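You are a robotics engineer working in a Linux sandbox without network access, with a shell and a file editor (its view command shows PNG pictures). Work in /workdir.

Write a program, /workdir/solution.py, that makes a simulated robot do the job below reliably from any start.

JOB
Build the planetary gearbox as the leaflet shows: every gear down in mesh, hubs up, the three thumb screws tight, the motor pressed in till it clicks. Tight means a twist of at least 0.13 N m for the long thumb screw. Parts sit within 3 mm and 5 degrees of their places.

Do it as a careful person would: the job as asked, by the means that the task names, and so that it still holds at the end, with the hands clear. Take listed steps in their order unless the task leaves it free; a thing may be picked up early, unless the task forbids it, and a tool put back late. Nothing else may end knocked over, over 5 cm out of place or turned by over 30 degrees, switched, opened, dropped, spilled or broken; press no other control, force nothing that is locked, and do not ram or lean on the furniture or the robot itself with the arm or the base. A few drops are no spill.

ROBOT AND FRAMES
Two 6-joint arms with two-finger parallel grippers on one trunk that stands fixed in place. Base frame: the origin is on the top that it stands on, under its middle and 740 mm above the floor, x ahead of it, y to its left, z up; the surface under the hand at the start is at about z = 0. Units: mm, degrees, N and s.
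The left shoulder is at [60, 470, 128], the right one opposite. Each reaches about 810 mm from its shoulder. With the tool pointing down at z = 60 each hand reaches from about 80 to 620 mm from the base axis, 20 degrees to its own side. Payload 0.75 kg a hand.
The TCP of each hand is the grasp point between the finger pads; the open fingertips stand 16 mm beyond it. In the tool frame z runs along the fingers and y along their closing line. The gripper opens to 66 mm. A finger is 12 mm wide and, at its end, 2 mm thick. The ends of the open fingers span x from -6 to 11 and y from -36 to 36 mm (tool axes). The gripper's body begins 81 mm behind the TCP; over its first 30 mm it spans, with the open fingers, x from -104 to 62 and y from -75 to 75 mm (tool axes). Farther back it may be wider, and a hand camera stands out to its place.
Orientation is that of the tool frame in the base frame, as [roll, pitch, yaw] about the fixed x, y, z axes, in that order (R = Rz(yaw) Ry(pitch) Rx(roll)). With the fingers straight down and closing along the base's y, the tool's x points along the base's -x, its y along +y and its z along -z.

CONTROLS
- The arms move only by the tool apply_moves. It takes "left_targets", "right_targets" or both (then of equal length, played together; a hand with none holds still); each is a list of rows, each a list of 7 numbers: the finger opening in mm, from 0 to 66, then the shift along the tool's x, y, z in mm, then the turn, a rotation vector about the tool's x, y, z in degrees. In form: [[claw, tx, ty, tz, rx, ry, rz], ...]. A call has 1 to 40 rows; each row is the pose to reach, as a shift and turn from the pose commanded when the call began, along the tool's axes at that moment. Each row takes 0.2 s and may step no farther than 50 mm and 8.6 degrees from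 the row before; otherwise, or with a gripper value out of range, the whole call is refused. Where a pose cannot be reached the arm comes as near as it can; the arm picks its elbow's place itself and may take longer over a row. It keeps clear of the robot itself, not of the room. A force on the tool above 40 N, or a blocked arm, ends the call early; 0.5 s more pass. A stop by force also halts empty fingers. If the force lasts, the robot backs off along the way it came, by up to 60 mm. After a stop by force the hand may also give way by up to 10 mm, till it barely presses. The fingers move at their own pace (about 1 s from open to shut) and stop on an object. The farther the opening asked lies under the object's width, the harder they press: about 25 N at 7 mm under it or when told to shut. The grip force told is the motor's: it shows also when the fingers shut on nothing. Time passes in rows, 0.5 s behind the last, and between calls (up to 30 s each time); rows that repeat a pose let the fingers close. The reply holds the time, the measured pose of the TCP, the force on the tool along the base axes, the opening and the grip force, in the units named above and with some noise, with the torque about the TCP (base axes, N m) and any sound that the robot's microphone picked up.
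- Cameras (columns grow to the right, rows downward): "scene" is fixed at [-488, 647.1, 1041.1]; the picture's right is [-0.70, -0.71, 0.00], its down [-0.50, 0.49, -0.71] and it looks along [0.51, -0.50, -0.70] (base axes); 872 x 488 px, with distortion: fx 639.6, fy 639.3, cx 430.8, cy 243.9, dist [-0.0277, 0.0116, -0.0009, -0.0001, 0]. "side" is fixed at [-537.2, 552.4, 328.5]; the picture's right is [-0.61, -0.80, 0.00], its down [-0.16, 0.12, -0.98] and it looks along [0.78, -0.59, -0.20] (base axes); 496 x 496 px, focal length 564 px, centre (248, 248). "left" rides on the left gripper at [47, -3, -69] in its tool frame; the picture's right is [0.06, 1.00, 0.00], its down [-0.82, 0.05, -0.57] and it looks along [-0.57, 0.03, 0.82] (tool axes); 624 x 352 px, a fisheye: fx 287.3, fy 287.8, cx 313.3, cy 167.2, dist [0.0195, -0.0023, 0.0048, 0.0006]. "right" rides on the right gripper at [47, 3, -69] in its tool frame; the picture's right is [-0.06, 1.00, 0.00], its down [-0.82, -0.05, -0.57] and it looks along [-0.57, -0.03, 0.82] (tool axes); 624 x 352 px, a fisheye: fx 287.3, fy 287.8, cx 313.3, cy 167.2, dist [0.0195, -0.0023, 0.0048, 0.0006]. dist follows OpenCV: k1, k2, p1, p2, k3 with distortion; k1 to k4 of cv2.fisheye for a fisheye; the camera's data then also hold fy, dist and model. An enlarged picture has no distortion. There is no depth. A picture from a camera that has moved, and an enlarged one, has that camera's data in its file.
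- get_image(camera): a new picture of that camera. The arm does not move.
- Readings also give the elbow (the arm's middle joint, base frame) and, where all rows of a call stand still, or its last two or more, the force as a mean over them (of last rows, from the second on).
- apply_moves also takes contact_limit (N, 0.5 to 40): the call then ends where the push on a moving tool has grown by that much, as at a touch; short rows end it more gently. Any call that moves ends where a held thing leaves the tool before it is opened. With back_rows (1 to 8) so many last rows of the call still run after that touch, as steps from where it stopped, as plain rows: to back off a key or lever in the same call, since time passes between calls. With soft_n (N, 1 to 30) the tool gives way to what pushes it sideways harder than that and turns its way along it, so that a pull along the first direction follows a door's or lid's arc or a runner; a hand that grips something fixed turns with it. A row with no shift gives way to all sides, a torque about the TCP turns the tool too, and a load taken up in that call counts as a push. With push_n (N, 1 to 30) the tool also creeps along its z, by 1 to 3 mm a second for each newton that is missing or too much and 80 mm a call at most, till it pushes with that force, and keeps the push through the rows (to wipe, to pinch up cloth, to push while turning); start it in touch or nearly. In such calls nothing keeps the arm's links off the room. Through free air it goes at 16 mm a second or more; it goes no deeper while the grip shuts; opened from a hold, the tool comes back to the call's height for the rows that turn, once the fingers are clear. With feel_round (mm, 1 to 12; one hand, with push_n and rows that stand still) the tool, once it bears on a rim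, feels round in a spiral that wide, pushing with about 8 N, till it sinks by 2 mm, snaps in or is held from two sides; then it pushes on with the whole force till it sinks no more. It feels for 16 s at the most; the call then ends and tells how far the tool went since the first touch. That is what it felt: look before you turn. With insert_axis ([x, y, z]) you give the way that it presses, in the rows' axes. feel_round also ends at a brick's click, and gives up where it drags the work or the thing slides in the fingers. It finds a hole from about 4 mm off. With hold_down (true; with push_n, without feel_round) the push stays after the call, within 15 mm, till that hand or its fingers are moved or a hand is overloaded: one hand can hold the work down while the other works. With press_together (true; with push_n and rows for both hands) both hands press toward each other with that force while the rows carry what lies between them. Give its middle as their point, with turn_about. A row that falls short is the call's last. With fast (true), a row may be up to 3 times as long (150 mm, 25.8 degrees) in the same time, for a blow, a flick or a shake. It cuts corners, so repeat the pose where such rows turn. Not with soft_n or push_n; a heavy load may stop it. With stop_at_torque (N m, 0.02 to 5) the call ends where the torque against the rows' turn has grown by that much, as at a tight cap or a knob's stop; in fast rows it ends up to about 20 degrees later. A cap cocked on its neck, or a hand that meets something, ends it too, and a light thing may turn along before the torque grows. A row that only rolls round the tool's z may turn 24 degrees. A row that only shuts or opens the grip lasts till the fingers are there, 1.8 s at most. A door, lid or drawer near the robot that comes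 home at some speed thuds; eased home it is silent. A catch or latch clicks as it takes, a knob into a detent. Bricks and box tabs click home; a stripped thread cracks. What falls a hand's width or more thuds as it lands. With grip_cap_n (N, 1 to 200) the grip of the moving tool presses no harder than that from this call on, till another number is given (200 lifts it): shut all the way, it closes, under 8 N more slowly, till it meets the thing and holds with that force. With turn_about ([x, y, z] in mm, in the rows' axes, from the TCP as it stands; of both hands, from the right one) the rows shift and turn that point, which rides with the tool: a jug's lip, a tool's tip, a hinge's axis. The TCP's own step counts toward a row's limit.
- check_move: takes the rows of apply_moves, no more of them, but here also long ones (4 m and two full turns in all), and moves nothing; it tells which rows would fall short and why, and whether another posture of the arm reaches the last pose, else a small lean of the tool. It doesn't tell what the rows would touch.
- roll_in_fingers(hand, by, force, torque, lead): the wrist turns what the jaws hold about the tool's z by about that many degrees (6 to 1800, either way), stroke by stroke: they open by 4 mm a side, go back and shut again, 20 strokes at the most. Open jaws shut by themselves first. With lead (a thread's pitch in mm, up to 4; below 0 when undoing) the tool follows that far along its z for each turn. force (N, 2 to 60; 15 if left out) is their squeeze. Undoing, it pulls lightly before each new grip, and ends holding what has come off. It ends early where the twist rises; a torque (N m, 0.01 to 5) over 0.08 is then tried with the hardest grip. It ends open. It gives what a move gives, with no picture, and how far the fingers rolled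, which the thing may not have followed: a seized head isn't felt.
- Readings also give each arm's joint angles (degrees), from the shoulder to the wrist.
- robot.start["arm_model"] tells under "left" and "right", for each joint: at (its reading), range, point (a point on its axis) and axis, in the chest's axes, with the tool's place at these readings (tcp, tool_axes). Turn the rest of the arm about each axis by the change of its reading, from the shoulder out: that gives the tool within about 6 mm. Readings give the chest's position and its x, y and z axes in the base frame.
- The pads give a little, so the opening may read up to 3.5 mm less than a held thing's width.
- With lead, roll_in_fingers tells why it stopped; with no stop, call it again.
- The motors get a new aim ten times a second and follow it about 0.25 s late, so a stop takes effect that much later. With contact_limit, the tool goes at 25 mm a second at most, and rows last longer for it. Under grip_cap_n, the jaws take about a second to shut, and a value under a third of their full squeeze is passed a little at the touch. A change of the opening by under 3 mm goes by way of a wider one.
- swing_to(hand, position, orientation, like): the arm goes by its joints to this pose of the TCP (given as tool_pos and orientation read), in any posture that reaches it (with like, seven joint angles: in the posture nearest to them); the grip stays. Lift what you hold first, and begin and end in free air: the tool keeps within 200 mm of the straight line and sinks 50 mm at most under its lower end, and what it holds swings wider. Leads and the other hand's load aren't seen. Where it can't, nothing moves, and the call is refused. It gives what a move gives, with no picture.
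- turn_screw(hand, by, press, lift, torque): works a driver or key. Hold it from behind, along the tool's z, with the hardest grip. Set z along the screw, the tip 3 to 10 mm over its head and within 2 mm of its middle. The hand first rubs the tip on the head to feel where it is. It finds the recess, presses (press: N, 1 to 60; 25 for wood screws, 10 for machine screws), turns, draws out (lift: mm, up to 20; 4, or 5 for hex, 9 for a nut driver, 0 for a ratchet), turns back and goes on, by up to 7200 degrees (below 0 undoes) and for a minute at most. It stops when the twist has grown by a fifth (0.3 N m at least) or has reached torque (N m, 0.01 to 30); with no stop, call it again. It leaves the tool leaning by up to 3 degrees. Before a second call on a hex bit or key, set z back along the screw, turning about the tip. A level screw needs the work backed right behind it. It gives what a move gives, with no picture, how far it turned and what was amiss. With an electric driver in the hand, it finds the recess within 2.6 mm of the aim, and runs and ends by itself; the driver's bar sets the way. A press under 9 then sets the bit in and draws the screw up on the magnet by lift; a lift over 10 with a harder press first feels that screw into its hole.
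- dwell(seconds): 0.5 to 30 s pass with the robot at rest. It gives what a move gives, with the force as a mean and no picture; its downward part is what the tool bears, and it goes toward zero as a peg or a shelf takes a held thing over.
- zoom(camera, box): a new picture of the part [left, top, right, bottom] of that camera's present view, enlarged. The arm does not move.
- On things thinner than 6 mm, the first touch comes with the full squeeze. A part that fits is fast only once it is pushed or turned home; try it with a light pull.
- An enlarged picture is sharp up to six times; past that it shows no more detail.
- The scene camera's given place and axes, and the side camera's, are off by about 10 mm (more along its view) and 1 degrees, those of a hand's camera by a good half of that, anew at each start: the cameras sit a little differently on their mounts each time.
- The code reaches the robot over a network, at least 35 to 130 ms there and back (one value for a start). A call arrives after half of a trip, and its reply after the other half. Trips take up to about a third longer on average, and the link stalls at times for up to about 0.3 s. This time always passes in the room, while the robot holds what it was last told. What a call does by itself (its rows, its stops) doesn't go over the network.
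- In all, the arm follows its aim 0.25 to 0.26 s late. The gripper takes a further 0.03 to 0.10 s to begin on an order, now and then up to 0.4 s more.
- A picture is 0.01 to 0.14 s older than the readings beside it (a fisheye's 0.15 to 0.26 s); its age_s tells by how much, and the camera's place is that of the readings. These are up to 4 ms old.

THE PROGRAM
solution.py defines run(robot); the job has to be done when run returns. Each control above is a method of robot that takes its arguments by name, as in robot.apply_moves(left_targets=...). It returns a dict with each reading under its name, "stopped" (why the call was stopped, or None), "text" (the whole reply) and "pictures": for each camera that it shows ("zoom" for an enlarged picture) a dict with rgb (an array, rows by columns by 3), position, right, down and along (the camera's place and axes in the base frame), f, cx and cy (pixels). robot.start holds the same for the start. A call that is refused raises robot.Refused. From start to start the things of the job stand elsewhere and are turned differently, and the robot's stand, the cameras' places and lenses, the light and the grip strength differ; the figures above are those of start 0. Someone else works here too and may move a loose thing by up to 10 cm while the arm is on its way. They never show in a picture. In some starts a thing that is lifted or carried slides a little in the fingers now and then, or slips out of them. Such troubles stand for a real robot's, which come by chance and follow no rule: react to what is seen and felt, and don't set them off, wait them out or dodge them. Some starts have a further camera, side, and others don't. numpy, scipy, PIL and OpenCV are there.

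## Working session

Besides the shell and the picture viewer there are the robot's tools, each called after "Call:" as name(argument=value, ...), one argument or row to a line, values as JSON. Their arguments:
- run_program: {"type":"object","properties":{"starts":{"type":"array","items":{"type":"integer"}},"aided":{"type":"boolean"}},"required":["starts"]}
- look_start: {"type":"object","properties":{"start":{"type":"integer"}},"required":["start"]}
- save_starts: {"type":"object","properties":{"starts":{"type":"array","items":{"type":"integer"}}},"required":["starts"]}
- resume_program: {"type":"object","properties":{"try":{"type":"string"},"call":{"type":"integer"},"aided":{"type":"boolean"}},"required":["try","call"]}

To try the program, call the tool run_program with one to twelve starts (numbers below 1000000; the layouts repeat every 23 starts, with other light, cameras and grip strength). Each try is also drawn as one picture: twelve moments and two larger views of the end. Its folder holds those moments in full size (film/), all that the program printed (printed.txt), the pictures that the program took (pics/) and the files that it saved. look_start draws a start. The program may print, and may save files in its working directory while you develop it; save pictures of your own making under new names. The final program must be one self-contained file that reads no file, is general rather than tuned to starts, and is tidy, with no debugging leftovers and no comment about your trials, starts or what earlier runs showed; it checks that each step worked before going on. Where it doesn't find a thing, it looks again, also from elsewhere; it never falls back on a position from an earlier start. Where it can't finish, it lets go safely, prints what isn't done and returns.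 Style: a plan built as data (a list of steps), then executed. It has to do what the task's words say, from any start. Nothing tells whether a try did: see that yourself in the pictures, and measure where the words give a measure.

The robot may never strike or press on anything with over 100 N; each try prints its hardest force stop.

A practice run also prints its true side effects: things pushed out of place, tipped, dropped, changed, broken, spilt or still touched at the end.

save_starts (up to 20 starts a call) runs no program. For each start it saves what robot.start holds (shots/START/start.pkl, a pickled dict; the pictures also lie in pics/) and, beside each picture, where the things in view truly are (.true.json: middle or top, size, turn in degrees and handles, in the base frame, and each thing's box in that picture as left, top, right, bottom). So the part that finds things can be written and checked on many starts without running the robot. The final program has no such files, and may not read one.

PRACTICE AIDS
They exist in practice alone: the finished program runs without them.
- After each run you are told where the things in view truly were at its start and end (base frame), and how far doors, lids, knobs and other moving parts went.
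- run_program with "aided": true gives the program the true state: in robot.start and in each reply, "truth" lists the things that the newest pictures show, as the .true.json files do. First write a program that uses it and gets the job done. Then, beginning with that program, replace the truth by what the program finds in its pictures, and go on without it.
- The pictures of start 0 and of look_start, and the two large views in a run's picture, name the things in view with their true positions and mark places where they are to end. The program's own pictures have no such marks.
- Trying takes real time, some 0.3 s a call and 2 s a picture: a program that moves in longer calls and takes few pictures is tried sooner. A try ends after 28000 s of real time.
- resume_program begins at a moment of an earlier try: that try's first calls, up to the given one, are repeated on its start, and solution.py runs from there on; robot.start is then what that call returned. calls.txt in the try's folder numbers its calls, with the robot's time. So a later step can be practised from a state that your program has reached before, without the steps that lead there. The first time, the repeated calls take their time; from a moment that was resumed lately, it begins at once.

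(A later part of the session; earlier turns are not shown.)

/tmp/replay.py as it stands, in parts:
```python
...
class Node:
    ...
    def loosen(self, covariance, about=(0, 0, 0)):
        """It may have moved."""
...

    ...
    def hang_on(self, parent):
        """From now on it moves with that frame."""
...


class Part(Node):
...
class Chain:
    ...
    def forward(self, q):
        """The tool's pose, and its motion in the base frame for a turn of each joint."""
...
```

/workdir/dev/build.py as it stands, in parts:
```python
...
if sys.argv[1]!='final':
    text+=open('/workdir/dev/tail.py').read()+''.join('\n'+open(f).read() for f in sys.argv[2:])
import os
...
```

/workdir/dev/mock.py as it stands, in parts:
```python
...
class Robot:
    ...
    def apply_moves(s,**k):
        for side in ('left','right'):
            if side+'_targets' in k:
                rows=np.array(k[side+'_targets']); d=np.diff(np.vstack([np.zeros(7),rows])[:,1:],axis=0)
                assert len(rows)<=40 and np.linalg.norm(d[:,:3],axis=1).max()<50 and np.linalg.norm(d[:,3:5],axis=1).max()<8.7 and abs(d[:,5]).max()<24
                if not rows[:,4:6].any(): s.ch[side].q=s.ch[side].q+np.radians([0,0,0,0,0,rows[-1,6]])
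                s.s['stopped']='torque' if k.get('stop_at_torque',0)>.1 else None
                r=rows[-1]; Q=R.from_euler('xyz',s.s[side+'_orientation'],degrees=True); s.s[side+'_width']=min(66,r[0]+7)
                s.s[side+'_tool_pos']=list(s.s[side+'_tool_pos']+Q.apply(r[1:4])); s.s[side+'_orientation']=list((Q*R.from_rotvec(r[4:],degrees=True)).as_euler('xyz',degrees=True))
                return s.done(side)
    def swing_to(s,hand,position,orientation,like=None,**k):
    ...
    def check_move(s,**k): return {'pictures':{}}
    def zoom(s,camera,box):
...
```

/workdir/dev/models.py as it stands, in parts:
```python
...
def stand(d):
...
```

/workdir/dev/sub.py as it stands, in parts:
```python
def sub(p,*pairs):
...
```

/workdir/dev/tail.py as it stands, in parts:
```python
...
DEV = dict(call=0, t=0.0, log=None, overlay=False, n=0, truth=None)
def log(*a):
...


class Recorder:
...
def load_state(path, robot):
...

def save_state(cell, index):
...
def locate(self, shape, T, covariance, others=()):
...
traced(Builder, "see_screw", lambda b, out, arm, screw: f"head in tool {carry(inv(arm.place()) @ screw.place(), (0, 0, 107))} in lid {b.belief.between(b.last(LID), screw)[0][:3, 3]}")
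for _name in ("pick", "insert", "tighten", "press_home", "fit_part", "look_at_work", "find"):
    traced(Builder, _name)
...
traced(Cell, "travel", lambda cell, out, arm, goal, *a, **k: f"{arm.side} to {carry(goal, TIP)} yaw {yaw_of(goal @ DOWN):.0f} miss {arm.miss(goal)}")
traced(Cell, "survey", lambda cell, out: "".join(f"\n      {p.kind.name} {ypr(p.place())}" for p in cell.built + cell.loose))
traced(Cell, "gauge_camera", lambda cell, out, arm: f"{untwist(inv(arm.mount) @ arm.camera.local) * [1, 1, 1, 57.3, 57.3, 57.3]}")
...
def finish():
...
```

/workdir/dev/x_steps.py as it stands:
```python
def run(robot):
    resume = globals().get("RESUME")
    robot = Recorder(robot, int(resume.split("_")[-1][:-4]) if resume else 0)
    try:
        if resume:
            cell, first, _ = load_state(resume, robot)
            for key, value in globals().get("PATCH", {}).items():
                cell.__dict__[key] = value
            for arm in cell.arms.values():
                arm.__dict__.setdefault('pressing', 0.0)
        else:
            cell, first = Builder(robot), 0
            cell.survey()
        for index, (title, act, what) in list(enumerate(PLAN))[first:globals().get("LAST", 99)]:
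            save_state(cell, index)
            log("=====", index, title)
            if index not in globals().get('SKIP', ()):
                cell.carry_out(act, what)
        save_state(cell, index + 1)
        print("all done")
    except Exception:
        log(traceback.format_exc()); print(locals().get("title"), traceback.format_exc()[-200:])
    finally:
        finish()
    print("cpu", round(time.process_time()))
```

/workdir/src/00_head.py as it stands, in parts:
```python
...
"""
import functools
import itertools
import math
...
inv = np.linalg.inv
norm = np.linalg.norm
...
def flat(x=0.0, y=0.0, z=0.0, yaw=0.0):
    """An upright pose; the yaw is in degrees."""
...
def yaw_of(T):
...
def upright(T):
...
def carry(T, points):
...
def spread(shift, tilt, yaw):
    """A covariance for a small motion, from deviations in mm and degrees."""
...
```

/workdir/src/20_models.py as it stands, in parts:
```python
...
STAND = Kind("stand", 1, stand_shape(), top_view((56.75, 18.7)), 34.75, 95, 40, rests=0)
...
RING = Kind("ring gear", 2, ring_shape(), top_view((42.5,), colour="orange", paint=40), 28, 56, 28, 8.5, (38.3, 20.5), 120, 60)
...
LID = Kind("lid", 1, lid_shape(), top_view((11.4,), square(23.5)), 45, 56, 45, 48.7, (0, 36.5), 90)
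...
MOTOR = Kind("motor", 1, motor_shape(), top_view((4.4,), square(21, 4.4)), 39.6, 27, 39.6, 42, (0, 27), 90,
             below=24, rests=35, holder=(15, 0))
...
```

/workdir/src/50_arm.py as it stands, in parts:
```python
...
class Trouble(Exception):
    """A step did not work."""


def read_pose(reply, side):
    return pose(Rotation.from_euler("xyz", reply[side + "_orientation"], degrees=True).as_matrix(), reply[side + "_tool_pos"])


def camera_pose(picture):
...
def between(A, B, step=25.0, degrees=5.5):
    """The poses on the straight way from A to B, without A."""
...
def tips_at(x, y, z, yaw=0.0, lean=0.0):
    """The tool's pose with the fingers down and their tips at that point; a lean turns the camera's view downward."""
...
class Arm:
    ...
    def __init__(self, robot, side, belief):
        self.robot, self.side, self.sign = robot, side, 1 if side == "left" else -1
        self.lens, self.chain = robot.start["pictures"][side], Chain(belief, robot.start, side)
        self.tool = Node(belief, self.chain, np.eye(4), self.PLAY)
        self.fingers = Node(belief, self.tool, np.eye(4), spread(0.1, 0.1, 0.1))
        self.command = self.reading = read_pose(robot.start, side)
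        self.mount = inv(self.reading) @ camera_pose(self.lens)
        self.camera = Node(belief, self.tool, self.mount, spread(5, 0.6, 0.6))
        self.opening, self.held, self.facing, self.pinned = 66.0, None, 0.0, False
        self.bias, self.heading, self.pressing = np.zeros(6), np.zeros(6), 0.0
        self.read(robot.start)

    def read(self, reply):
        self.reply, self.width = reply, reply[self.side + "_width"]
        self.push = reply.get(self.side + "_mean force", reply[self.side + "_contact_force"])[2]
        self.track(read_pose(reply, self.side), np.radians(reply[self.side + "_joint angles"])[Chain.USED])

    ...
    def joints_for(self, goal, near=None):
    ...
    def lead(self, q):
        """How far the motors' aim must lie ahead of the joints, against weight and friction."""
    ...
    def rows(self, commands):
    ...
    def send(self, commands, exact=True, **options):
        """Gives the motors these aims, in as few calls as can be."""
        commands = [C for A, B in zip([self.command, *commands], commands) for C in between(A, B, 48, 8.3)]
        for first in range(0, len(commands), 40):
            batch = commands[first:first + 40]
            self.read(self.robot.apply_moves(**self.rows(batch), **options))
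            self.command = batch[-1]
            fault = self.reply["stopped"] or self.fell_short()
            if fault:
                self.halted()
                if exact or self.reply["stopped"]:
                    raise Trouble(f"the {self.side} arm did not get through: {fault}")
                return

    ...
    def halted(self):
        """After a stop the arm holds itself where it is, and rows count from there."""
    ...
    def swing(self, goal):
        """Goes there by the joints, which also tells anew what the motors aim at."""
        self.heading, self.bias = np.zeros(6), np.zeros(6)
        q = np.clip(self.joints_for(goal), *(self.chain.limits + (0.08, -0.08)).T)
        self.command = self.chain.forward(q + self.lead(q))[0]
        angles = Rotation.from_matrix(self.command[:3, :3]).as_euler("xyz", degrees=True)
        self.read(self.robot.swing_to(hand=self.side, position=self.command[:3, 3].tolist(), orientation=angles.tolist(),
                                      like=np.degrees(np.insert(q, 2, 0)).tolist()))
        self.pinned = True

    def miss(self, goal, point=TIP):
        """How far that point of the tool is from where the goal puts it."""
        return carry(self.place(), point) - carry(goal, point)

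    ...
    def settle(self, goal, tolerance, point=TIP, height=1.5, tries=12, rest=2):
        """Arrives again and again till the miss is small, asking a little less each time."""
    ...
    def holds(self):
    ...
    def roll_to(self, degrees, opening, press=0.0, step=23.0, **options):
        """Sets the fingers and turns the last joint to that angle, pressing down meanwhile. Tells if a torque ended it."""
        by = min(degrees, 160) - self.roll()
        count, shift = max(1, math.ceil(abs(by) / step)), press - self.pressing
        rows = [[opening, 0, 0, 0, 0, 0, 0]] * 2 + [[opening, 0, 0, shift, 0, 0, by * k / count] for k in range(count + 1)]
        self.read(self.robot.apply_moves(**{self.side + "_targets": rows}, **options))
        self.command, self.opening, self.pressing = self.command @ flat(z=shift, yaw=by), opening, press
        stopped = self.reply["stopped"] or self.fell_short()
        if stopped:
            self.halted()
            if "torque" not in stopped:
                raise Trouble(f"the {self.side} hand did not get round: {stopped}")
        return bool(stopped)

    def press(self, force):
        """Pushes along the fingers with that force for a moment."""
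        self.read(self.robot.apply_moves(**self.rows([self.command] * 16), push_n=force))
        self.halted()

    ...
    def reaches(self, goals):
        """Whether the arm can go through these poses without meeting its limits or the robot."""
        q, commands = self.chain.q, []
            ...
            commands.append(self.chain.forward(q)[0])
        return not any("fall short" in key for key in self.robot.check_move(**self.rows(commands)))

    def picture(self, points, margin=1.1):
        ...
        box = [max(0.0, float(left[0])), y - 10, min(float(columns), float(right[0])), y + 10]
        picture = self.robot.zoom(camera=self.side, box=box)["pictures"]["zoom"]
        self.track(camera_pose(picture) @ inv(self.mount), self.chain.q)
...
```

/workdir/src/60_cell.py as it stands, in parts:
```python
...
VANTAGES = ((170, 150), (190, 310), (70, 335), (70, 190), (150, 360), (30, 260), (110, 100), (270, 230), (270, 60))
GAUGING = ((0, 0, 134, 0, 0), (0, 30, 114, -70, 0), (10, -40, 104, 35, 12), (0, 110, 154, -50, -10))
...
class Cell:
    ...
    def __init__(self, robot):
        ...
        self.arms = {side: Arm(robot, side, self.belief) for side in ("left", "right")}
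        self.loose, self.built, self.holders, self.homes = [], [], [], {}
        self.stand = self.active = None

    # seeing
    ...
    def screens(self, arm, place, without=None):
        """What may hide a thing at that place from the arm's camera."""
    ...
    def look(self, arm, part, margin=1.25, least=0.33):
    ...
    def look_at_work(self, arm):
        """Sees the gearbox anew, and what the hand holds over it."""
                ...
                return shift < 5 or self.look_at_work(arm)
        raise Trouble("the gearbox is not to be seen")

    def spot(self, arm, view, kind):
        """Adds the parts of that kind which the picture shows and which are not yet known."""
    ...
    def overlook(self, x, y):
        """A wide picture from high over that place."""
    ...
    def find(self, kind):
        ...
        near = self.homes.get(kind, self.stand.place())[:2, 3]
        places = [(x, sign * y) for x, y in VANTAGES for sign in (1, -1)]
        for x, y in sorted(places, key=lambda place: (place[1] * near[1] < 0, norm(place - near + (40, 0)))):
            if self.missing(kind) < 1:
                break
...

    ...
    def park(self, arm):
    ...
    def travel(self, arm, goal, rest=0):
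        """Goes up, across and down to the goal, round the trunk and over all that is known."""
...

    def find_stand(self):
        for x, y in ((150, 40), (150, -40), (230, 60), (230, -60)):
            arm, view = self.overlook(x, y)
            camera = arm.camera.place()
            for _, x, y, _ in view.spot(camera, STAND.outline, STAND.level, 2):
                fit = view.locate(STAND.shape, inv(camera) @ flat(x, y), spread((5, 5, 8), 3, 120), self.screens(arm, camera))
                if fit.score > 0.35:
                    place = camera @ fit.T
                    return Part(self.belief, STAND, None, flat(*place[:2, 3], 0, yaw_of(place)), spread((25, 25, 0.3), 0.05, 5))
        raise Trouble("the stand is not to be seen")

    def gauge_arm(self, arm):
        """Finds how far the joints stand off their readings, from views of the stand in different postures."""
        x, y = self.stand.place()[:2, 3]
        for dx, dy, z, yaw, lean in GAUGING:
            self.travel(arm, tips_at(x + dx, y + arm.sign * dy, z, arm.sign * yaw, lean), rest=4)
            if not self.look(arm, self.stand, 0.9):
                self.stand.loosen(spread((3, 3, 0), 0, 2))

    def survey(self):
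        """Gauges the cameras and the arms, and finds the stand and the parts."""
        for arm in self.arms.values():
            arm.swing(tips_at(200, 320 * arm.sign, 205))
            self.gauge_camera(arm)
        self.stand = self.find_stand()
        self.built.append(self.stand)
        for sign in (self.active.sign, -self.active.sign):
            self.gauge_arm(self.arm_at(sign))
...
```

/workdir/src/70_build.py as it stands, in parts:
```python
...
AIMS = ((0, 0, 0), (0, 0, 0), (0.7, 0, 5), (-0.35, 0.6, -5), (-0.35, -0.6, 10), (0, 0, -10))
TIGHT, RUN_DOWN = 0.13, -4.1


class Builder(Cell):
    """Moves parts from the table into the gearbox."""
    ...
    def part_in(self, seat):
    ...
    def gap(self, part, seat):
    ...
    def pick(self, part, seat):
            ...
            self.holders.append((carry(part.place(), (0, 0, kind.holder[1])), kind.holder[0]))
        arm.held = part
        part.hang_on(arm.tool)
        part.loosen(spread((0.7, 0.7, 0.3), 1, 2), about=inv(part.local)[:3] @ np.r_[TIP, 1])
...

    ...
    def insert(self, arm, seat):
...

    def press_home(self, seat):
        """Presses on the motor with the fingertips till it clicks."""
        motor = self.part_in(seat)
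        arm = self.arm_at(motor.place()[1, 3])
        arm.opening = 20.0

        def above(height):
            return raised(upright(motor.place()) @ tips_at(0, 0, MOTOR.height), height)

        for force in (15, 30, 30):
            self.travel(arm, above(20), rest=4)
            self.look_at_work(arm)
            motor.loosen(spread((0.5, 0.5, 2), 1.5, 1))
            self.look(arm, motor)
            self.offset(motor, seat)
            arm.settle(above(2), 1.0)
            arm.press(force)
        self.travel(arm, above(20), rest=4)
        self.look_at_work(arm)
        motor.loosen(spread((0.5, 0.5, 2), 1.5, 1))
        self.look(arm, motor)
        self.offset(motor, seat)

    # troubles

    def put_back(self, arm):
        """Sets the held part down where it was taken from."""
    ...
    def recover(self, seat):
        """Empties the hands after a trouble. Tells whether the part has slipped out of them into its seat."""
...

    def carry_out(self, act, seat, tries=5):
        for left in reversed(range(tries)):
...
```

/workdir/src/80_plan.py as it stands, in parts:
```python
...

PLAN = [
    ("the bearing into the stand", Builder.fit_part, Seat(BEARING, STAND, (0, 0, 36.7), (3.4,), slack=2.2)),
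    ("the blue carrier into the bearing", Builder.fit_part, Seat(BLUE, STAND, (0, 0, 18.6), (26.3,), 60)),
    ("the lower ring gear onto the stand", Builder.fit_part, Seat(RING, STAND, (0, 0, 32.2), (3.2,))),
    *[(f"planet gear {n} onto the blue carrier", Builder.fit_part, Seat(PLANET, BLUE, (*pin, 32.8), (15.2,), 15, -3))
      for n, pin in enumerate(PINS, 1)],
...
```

```bash
cd /workdir; python3 - <<'E'
import sys; sys.path.insert(0,'/workdir/dev')
from sub import sub
sub('src/00_head.py',('import functools\n','import contextlib\nimport functools\n'))
sub('src/50_arm.py',
('''    """A step did not work."""

''','''    """A step did not work."""


class Lost(Trouble):
    """The gearbox is not where it was."""

'''),
('''self.opening, self.held, self.facing, self.pinned = 66.0, None, 0.0, False''',
 '''self.opening, self.held, self.facing, self.pinned, self.clicked = 66.0, None, 0.0, False, False'''),
('''    def read(self, reply):
        self.reply, self.width = reply, reply[self.side + "_width"]
''','''    def ask(self, control, **arguments):
        try:
            return getattr(self.robot, control)(**arguments)
        except self.robot.Refused as refusal:
            raise Trouble(f"the robot refused {control}: {refusal}") from None

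    def read(self, reply):
        self.reply, self.width = reply, reply[self.side + "_width"]
        self.clicked |= any(sound in str(reply.get("heard")) for sound in ("snap", "click"))
'''),
('self.robot.apply_moves(**self.rows(batch), **options)','self.ask("apply_moves", **self.rows(batch), **options)'),
('''        self.heading, self.bias = np.zeros(6), np.zeros(6)
        q = np.clip(self.joints_for(goal), *(self.chain.limits + (0.08, -0.08)).T)
        self.command = self.chain.forward(q + self.lead(q))[0]
        angles = Rotation.from_matrix(self.command[:3, :3]).as_euler("xyz", degrees=True)
        self.read(self.robot.swing_to(hand=self.side, position=self.command[:3, 3].tolist(), orientation=angles.tolist(),
                                      like=np.degrees(np.insert(q, 2, 0)).tolist()))
        self.pinned = True
''','''        self.heading, self.bias = np.zeros(6), np.zeros(6)
        q = np.clip(self.joints_for(goal), *(self.chain.limits + (0.08, -0.08)).T)
        aim = self.chain.forward(q + self.lead(q))[0]
        angles = Rotation.from_matrix(aim[:3, :3]).as_euler("xyz", degrees=True)
        self.read(self.ask("swing_to", hand=self.side, position=aim[:3, 3].tolist(), orientation=angles.tolist(),
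                           like=np.degrees(np.insert(q, 2, 0)).tolist()))
        self.command, self.pinned = aim, True
        if self.reply["stopped"]:
            self.halted()
            raise Trouble(f"the {self.side} arm did not get through: {self.reply['stopped']}")
'''),
('self.robot.apply_moves(**{self.side + "_targets": rows}, **options)','self.ask("apply_moves", **{self.side + "_targets": rows}, **options)'),
('self.robot.apply_moves(**self.rows([self.command] * 16), push_n=force)','self.ask("apply_moves", **self.rows([self.command] * 16), push_n=force)'),
('self.robot.check_move(**self.rows(commands))','self.ask("check_move", **self.rows(commands))'),
('self.robot.zoom(camera=self.side, box=box)','self.ask("zoom", camera=self.side, box=box)'))
sub('src/60_cell.py',
('''        self.loose, self.built, self.holders, self.homes = [], [], [], {}
        self.stand = self.active = None
''','''        self.stand = Part(self.belief, STAND, None, flat(180), spread(0.3, 0.05, 0))
        self.loose, self.built, self.holders, self.homes, self.active = [], [self.stand], [], {}, None
'''),
('raise Trouble("the gearbox is not to be seen")','raise Lost("the gearbox is not to be seen")'),
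('''        places = [(x, sign * y) for x, y in VANTAGES for sign in (1, -1)]
        for x, y in sorted(places, key=lambda place: (place[1] * near[1] < 0, norm(place - near + (40, 0)))):
''','''        best = np.clip(near - (40, 0), (70, -330), (270, 330))
        places = [(x, sign * y) for x, y in VANTAGES for sign in (1, -1)] + [tuple(best)] * int(norm(best) > 150)
        for x, y in sorted(places, key=lambda place: (place[1] * near[1] < 0, norm(place - best))):
'''),
('''    def find_stand(self):
        for x, y in ((150, 40), (150, -40), (230, 60), (230, -60)):
            arm, view = self.overlook(x, y)
            camera = arm.camera.place()
            for _, x, y, _ in view.spot(camera, STAND.outline, STAND.level, 2):
                fit = view.locate(STAND.shape, inv(camera) @ flat(x, y), spread((5, 5, 8), 3, 120), self.screens(arm, camera))
                if fit.score > 0.35:
                    place = camera @ fit.T
                    return Part(self.belief, STAND, None, flat(*place[:2, 3], 0, yaw_of(place)), spread((25, 25, 0.3), 0.05, 5))
        raise Trouble("the stand is not to be seen")
''','''    def find_work(self):
        """Finds the gearbox, or its bare stand, from high above."""
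        mark = [p for p in self.built if p.kind in (STAND, RING, LID)][-1]
        kind, z, yaw = mark.kind, mark.place()[2, 3], yaw_of(mark.place())
        for place in ((150, 40), (150, -40), (230, 60), (230, -60)):
            arm, view = self.overlook(*place)
            camera = arm.camera.place()
            for _, x, y, _ in view.spot(camera, kind.outline, z + kind.level, 2):
                fit = view.locate(kind.shape, inv(camera) @ flat(x, y, z, yaw), spread((5, 5, 8), 3, 120), self.screens(arm, camera)[:1])
                if fit.score > 0.35:
                    found = upright(camera @ fit.T) @ self.belief.between(mark, self.stand)[0]
                    self.stand.local = flat(*found[:2, 3], 0, yaw_of(found))
                    return self.stand.loosen(spread((25, 25, 0), 0, 5))
        raise Lost("the stand is not to be seen")
'''),
('''        x, y = self.stand.place()[:2, 3]
        for dx, dy, z, yaw, lean in GAUGING:
''','''        (x, y), misses = self.stand.place()[:2, 3], 0
        for dx, dy, z, yaw, lean in GAUGING:
'''),
('''                self.stand.loosen(spread((3, 3, 0), 0, 2))

    def survey(self):
''','''                self.stand.loosen(spread((3, 3, 0), 0, 2))
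                misses += 1
        if misses > 1:
            raise Lost("the stand is not to be seen")

    def survey(self, _):
'''),
('''        self.stand = self.find_stand()
        self.built.append(self.stand)
''','''        self.find_work()
'''))
s=open('src/70_build.py').read()
a=s.index('    def press_home('); b=s.index('    # troubles')
s=s[:a]+'''    def press_home(self, seat):
        """Unless the motor has clicked home already, presses on it with the fingertips till it does."""
        motor, arm = self.part_in(seat), self.active

        def above(height):
            return tips_at(*carry(motor.place(), (0, 0, MOTOR.height + height)), arm.facing)

        for force in (15, 25, 30):
            if arm.clicked and self.gap(motor, seat) < HOME:
                return
            arm.opening = 20.0
            self.travel(arm, above(20), rest=4)
            arm.settle(above(2), 1.0)
            arm.press(force)
            self.travel(arm, above(20), rest=4)
            self.look_at_work(arm)
            motor.loosen(spread((0.5, 0.5, 3), 1.5, 1))
            self.look(arm, motor)
        if self.gap(motor, seat) > HOME:
            raise Trouble("the motor does not click home")

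'''+s[b:]
a=s.index('    def carry_out(')
s=s[:a]+'''    def carry_out(self, act, seat, tries=7):
        trouble = None
        for _ in range(tries):
            try:
                if trouble and self.recover(seat):
                    return None
                if isinstance(trouble, Lost):
                    self.find_work()
                return act(self, seat)
            except Trouble as latest:
                trouble = latest
        raise trouble

    def withdraw(self):
        """Leaves the hands empty and clear of the work."""
        for arm in 3 * [self.active] if self.active else ():
            with contextlib.suppress(Trouble):
                if arm.held and arm.holds():
                    self.put_back(arm)
                return self.park(arm)
'''
s=s.replace('TIGHT, RUN_DOWN = 0.13, -4.1\n','''TIGHT = 0.13        # N m
RUN_DOWN = -4.1     # a thumb screw's height over its seat once its collar bears on the lid
HOME = 1.3          # the most that the motor seems to stand over its seat once it has clicked
''')
s=s.replace("        arm.held = part\n        part.hang_on(arm.tool)","        arm.held, arm.clicked = part, False\n        part.hang_on(arm.tool)")
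open('src/70_build.py','w').write(s)
sub('src/80_plan.py',('PLAN = [\n','PLAN = [\n    ("finding the stand and the parts", Builder.survey, None),\n'))
open('src/80_plan.py','a').write('''

def run(robot):
    builder, steps = Builder(robot), list(PLAN)
    try:
        while steps:
            builder.carry_out(*steps[0][1:])
            del steps[0]
        print("The gearbox is built.")
    except (Trouble, ArithmeticError, ValueError, cv2.error) as trouble:
        print(f"Stopped: {trouble}.")
        print("Not done:", "; ".join(title for title, _, _ in steps))
    builder.withdraw()
''')
open('dev/x_steps.py','w').write('''plain_run, plain_carry_out, plain_init = run, Builder.carry_out, Builder.__init__
FULL = list(PLAN)
def carry_out(cell, act, seat):
    index = next(i for i, step in enumerate(FULL) if step[1] is act and step[2] is seat)
    save_state(cell, index)
    log("=====", index, FULL[index][0], "real", round(time.time() - DEV["t0"]))
    try:
        return plain_carry_out(cell, act, seat)
    except Exception:
        log(traceback.format_exc())
        raise
Builder.carry_out = carry_out


def run(robot):
    DEV["t0"] = time.time()
    resume, first = globals().get("RESUME"), 0
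    robot = Recorder(robot, int(resume.split("_")[-1][:-4]) if resume else 0)
    if resume:
        cell, first, _ = load_state(resume, robot)
        first = globals().get("FIRST", first)
        cell.__dict__.update(globals().get("PATCH", {}))
        Builder.__init__ = lambda self, robot: self.__dict__.update(cell.__dict__)
    PLAN[:] = [step for i, step in enumerate(FULL) if first <= i < globals().get("LAST", 99) and i not in globals().get("SKIP", ())]
    try:
        plain_run(robot)
    finally:
        finish()
    log("END real", round(time.time() - DEV["t0"]))
    print("cpu", round(time.process_time()))
''')
sub('dev/tail.py',('lambda cell, out: "".join','lambda cell, out, _: "".join'),
('"look_at_work", "find"):','"look_at_work", "find", "find_work", "put_back", "survey", "scan"):'))
sub('dev/mock.py',("np.radians([0,0,0,0,0,rows[-1,6]])","np.radians([0,0,0,0,0,rows[-1,6]*(-1 if side=='left' else 1)])"))
E
python3 dev/build.py dev dev/x_steps.py && timeout 500 python3 dev/mock.py; grep "=====\|TROUBLE" /tmp/mock/log.txt | cut -c1-160 | tail -22
```

```text
/workdir/solution.py 1845 lines
The gearbox is built.
cpu 24
ok
[0 0s] ===== 0 finding the stand and the parts real 0
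[62 0s] ===== 1 the bearing into the stand real 3
[84 0s] ===== 2 the blue carrier into the bearing real 4
[106 0s] ===== 3 the lower ring gear onto the stand real 4
[127 0s] ===== 4 planet gear 1 onto the blue carrier real 5
[149 0s] ===== 5 planet gear 2 onto the blue carrier real 6
[171 0s] ===== 6 planet gear 3 onto the blue carrier real 7
[193 0s] ===== 7 the green carrier between the planets real 8
[214 0s] ===== 8 the upper ring gear onto the lower real 8
[235 0s] ===== 9 planet gear 4 onto the green carrier real 9
[257 0s] ===== 10 planet gear 5 onto the green carrier real 10
[279 0s] ===== 11 planet gear 6 onto the green carrier real 11
[301 0s] ===== 12 the sun gear between the planets real 12
[322 0s] ===== 13 the lid onto the ring gears real 13
[343 0s] ===== 14 thumb screw 1 through the lid real 13
[367 0s] ===== 15 thumb screw 2 through the lid real 14
[391 0s] ===== 16 thumb screw 3 through the lid real 15
[415 0s] ===== 17 thumb screw 1 tight real 16
[429 0s] ===== 18 thumb screw 2 tight real 17
[445 0s] ===== 19 thumb screw 3 tight real 17
[462 0s] ===== 20 the motor into the lid real 17
[487 0s] ===== 21 the motor pressed home real 18
```

```bash
cd /workdir; df -h /workdir | tail -1; du -sh runs runs/012_start1; cp -r src /tmp/src_bak_1640
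```

```text
/dev/vda        252G  3.4G   78G   5% /
1.7G	runs
```

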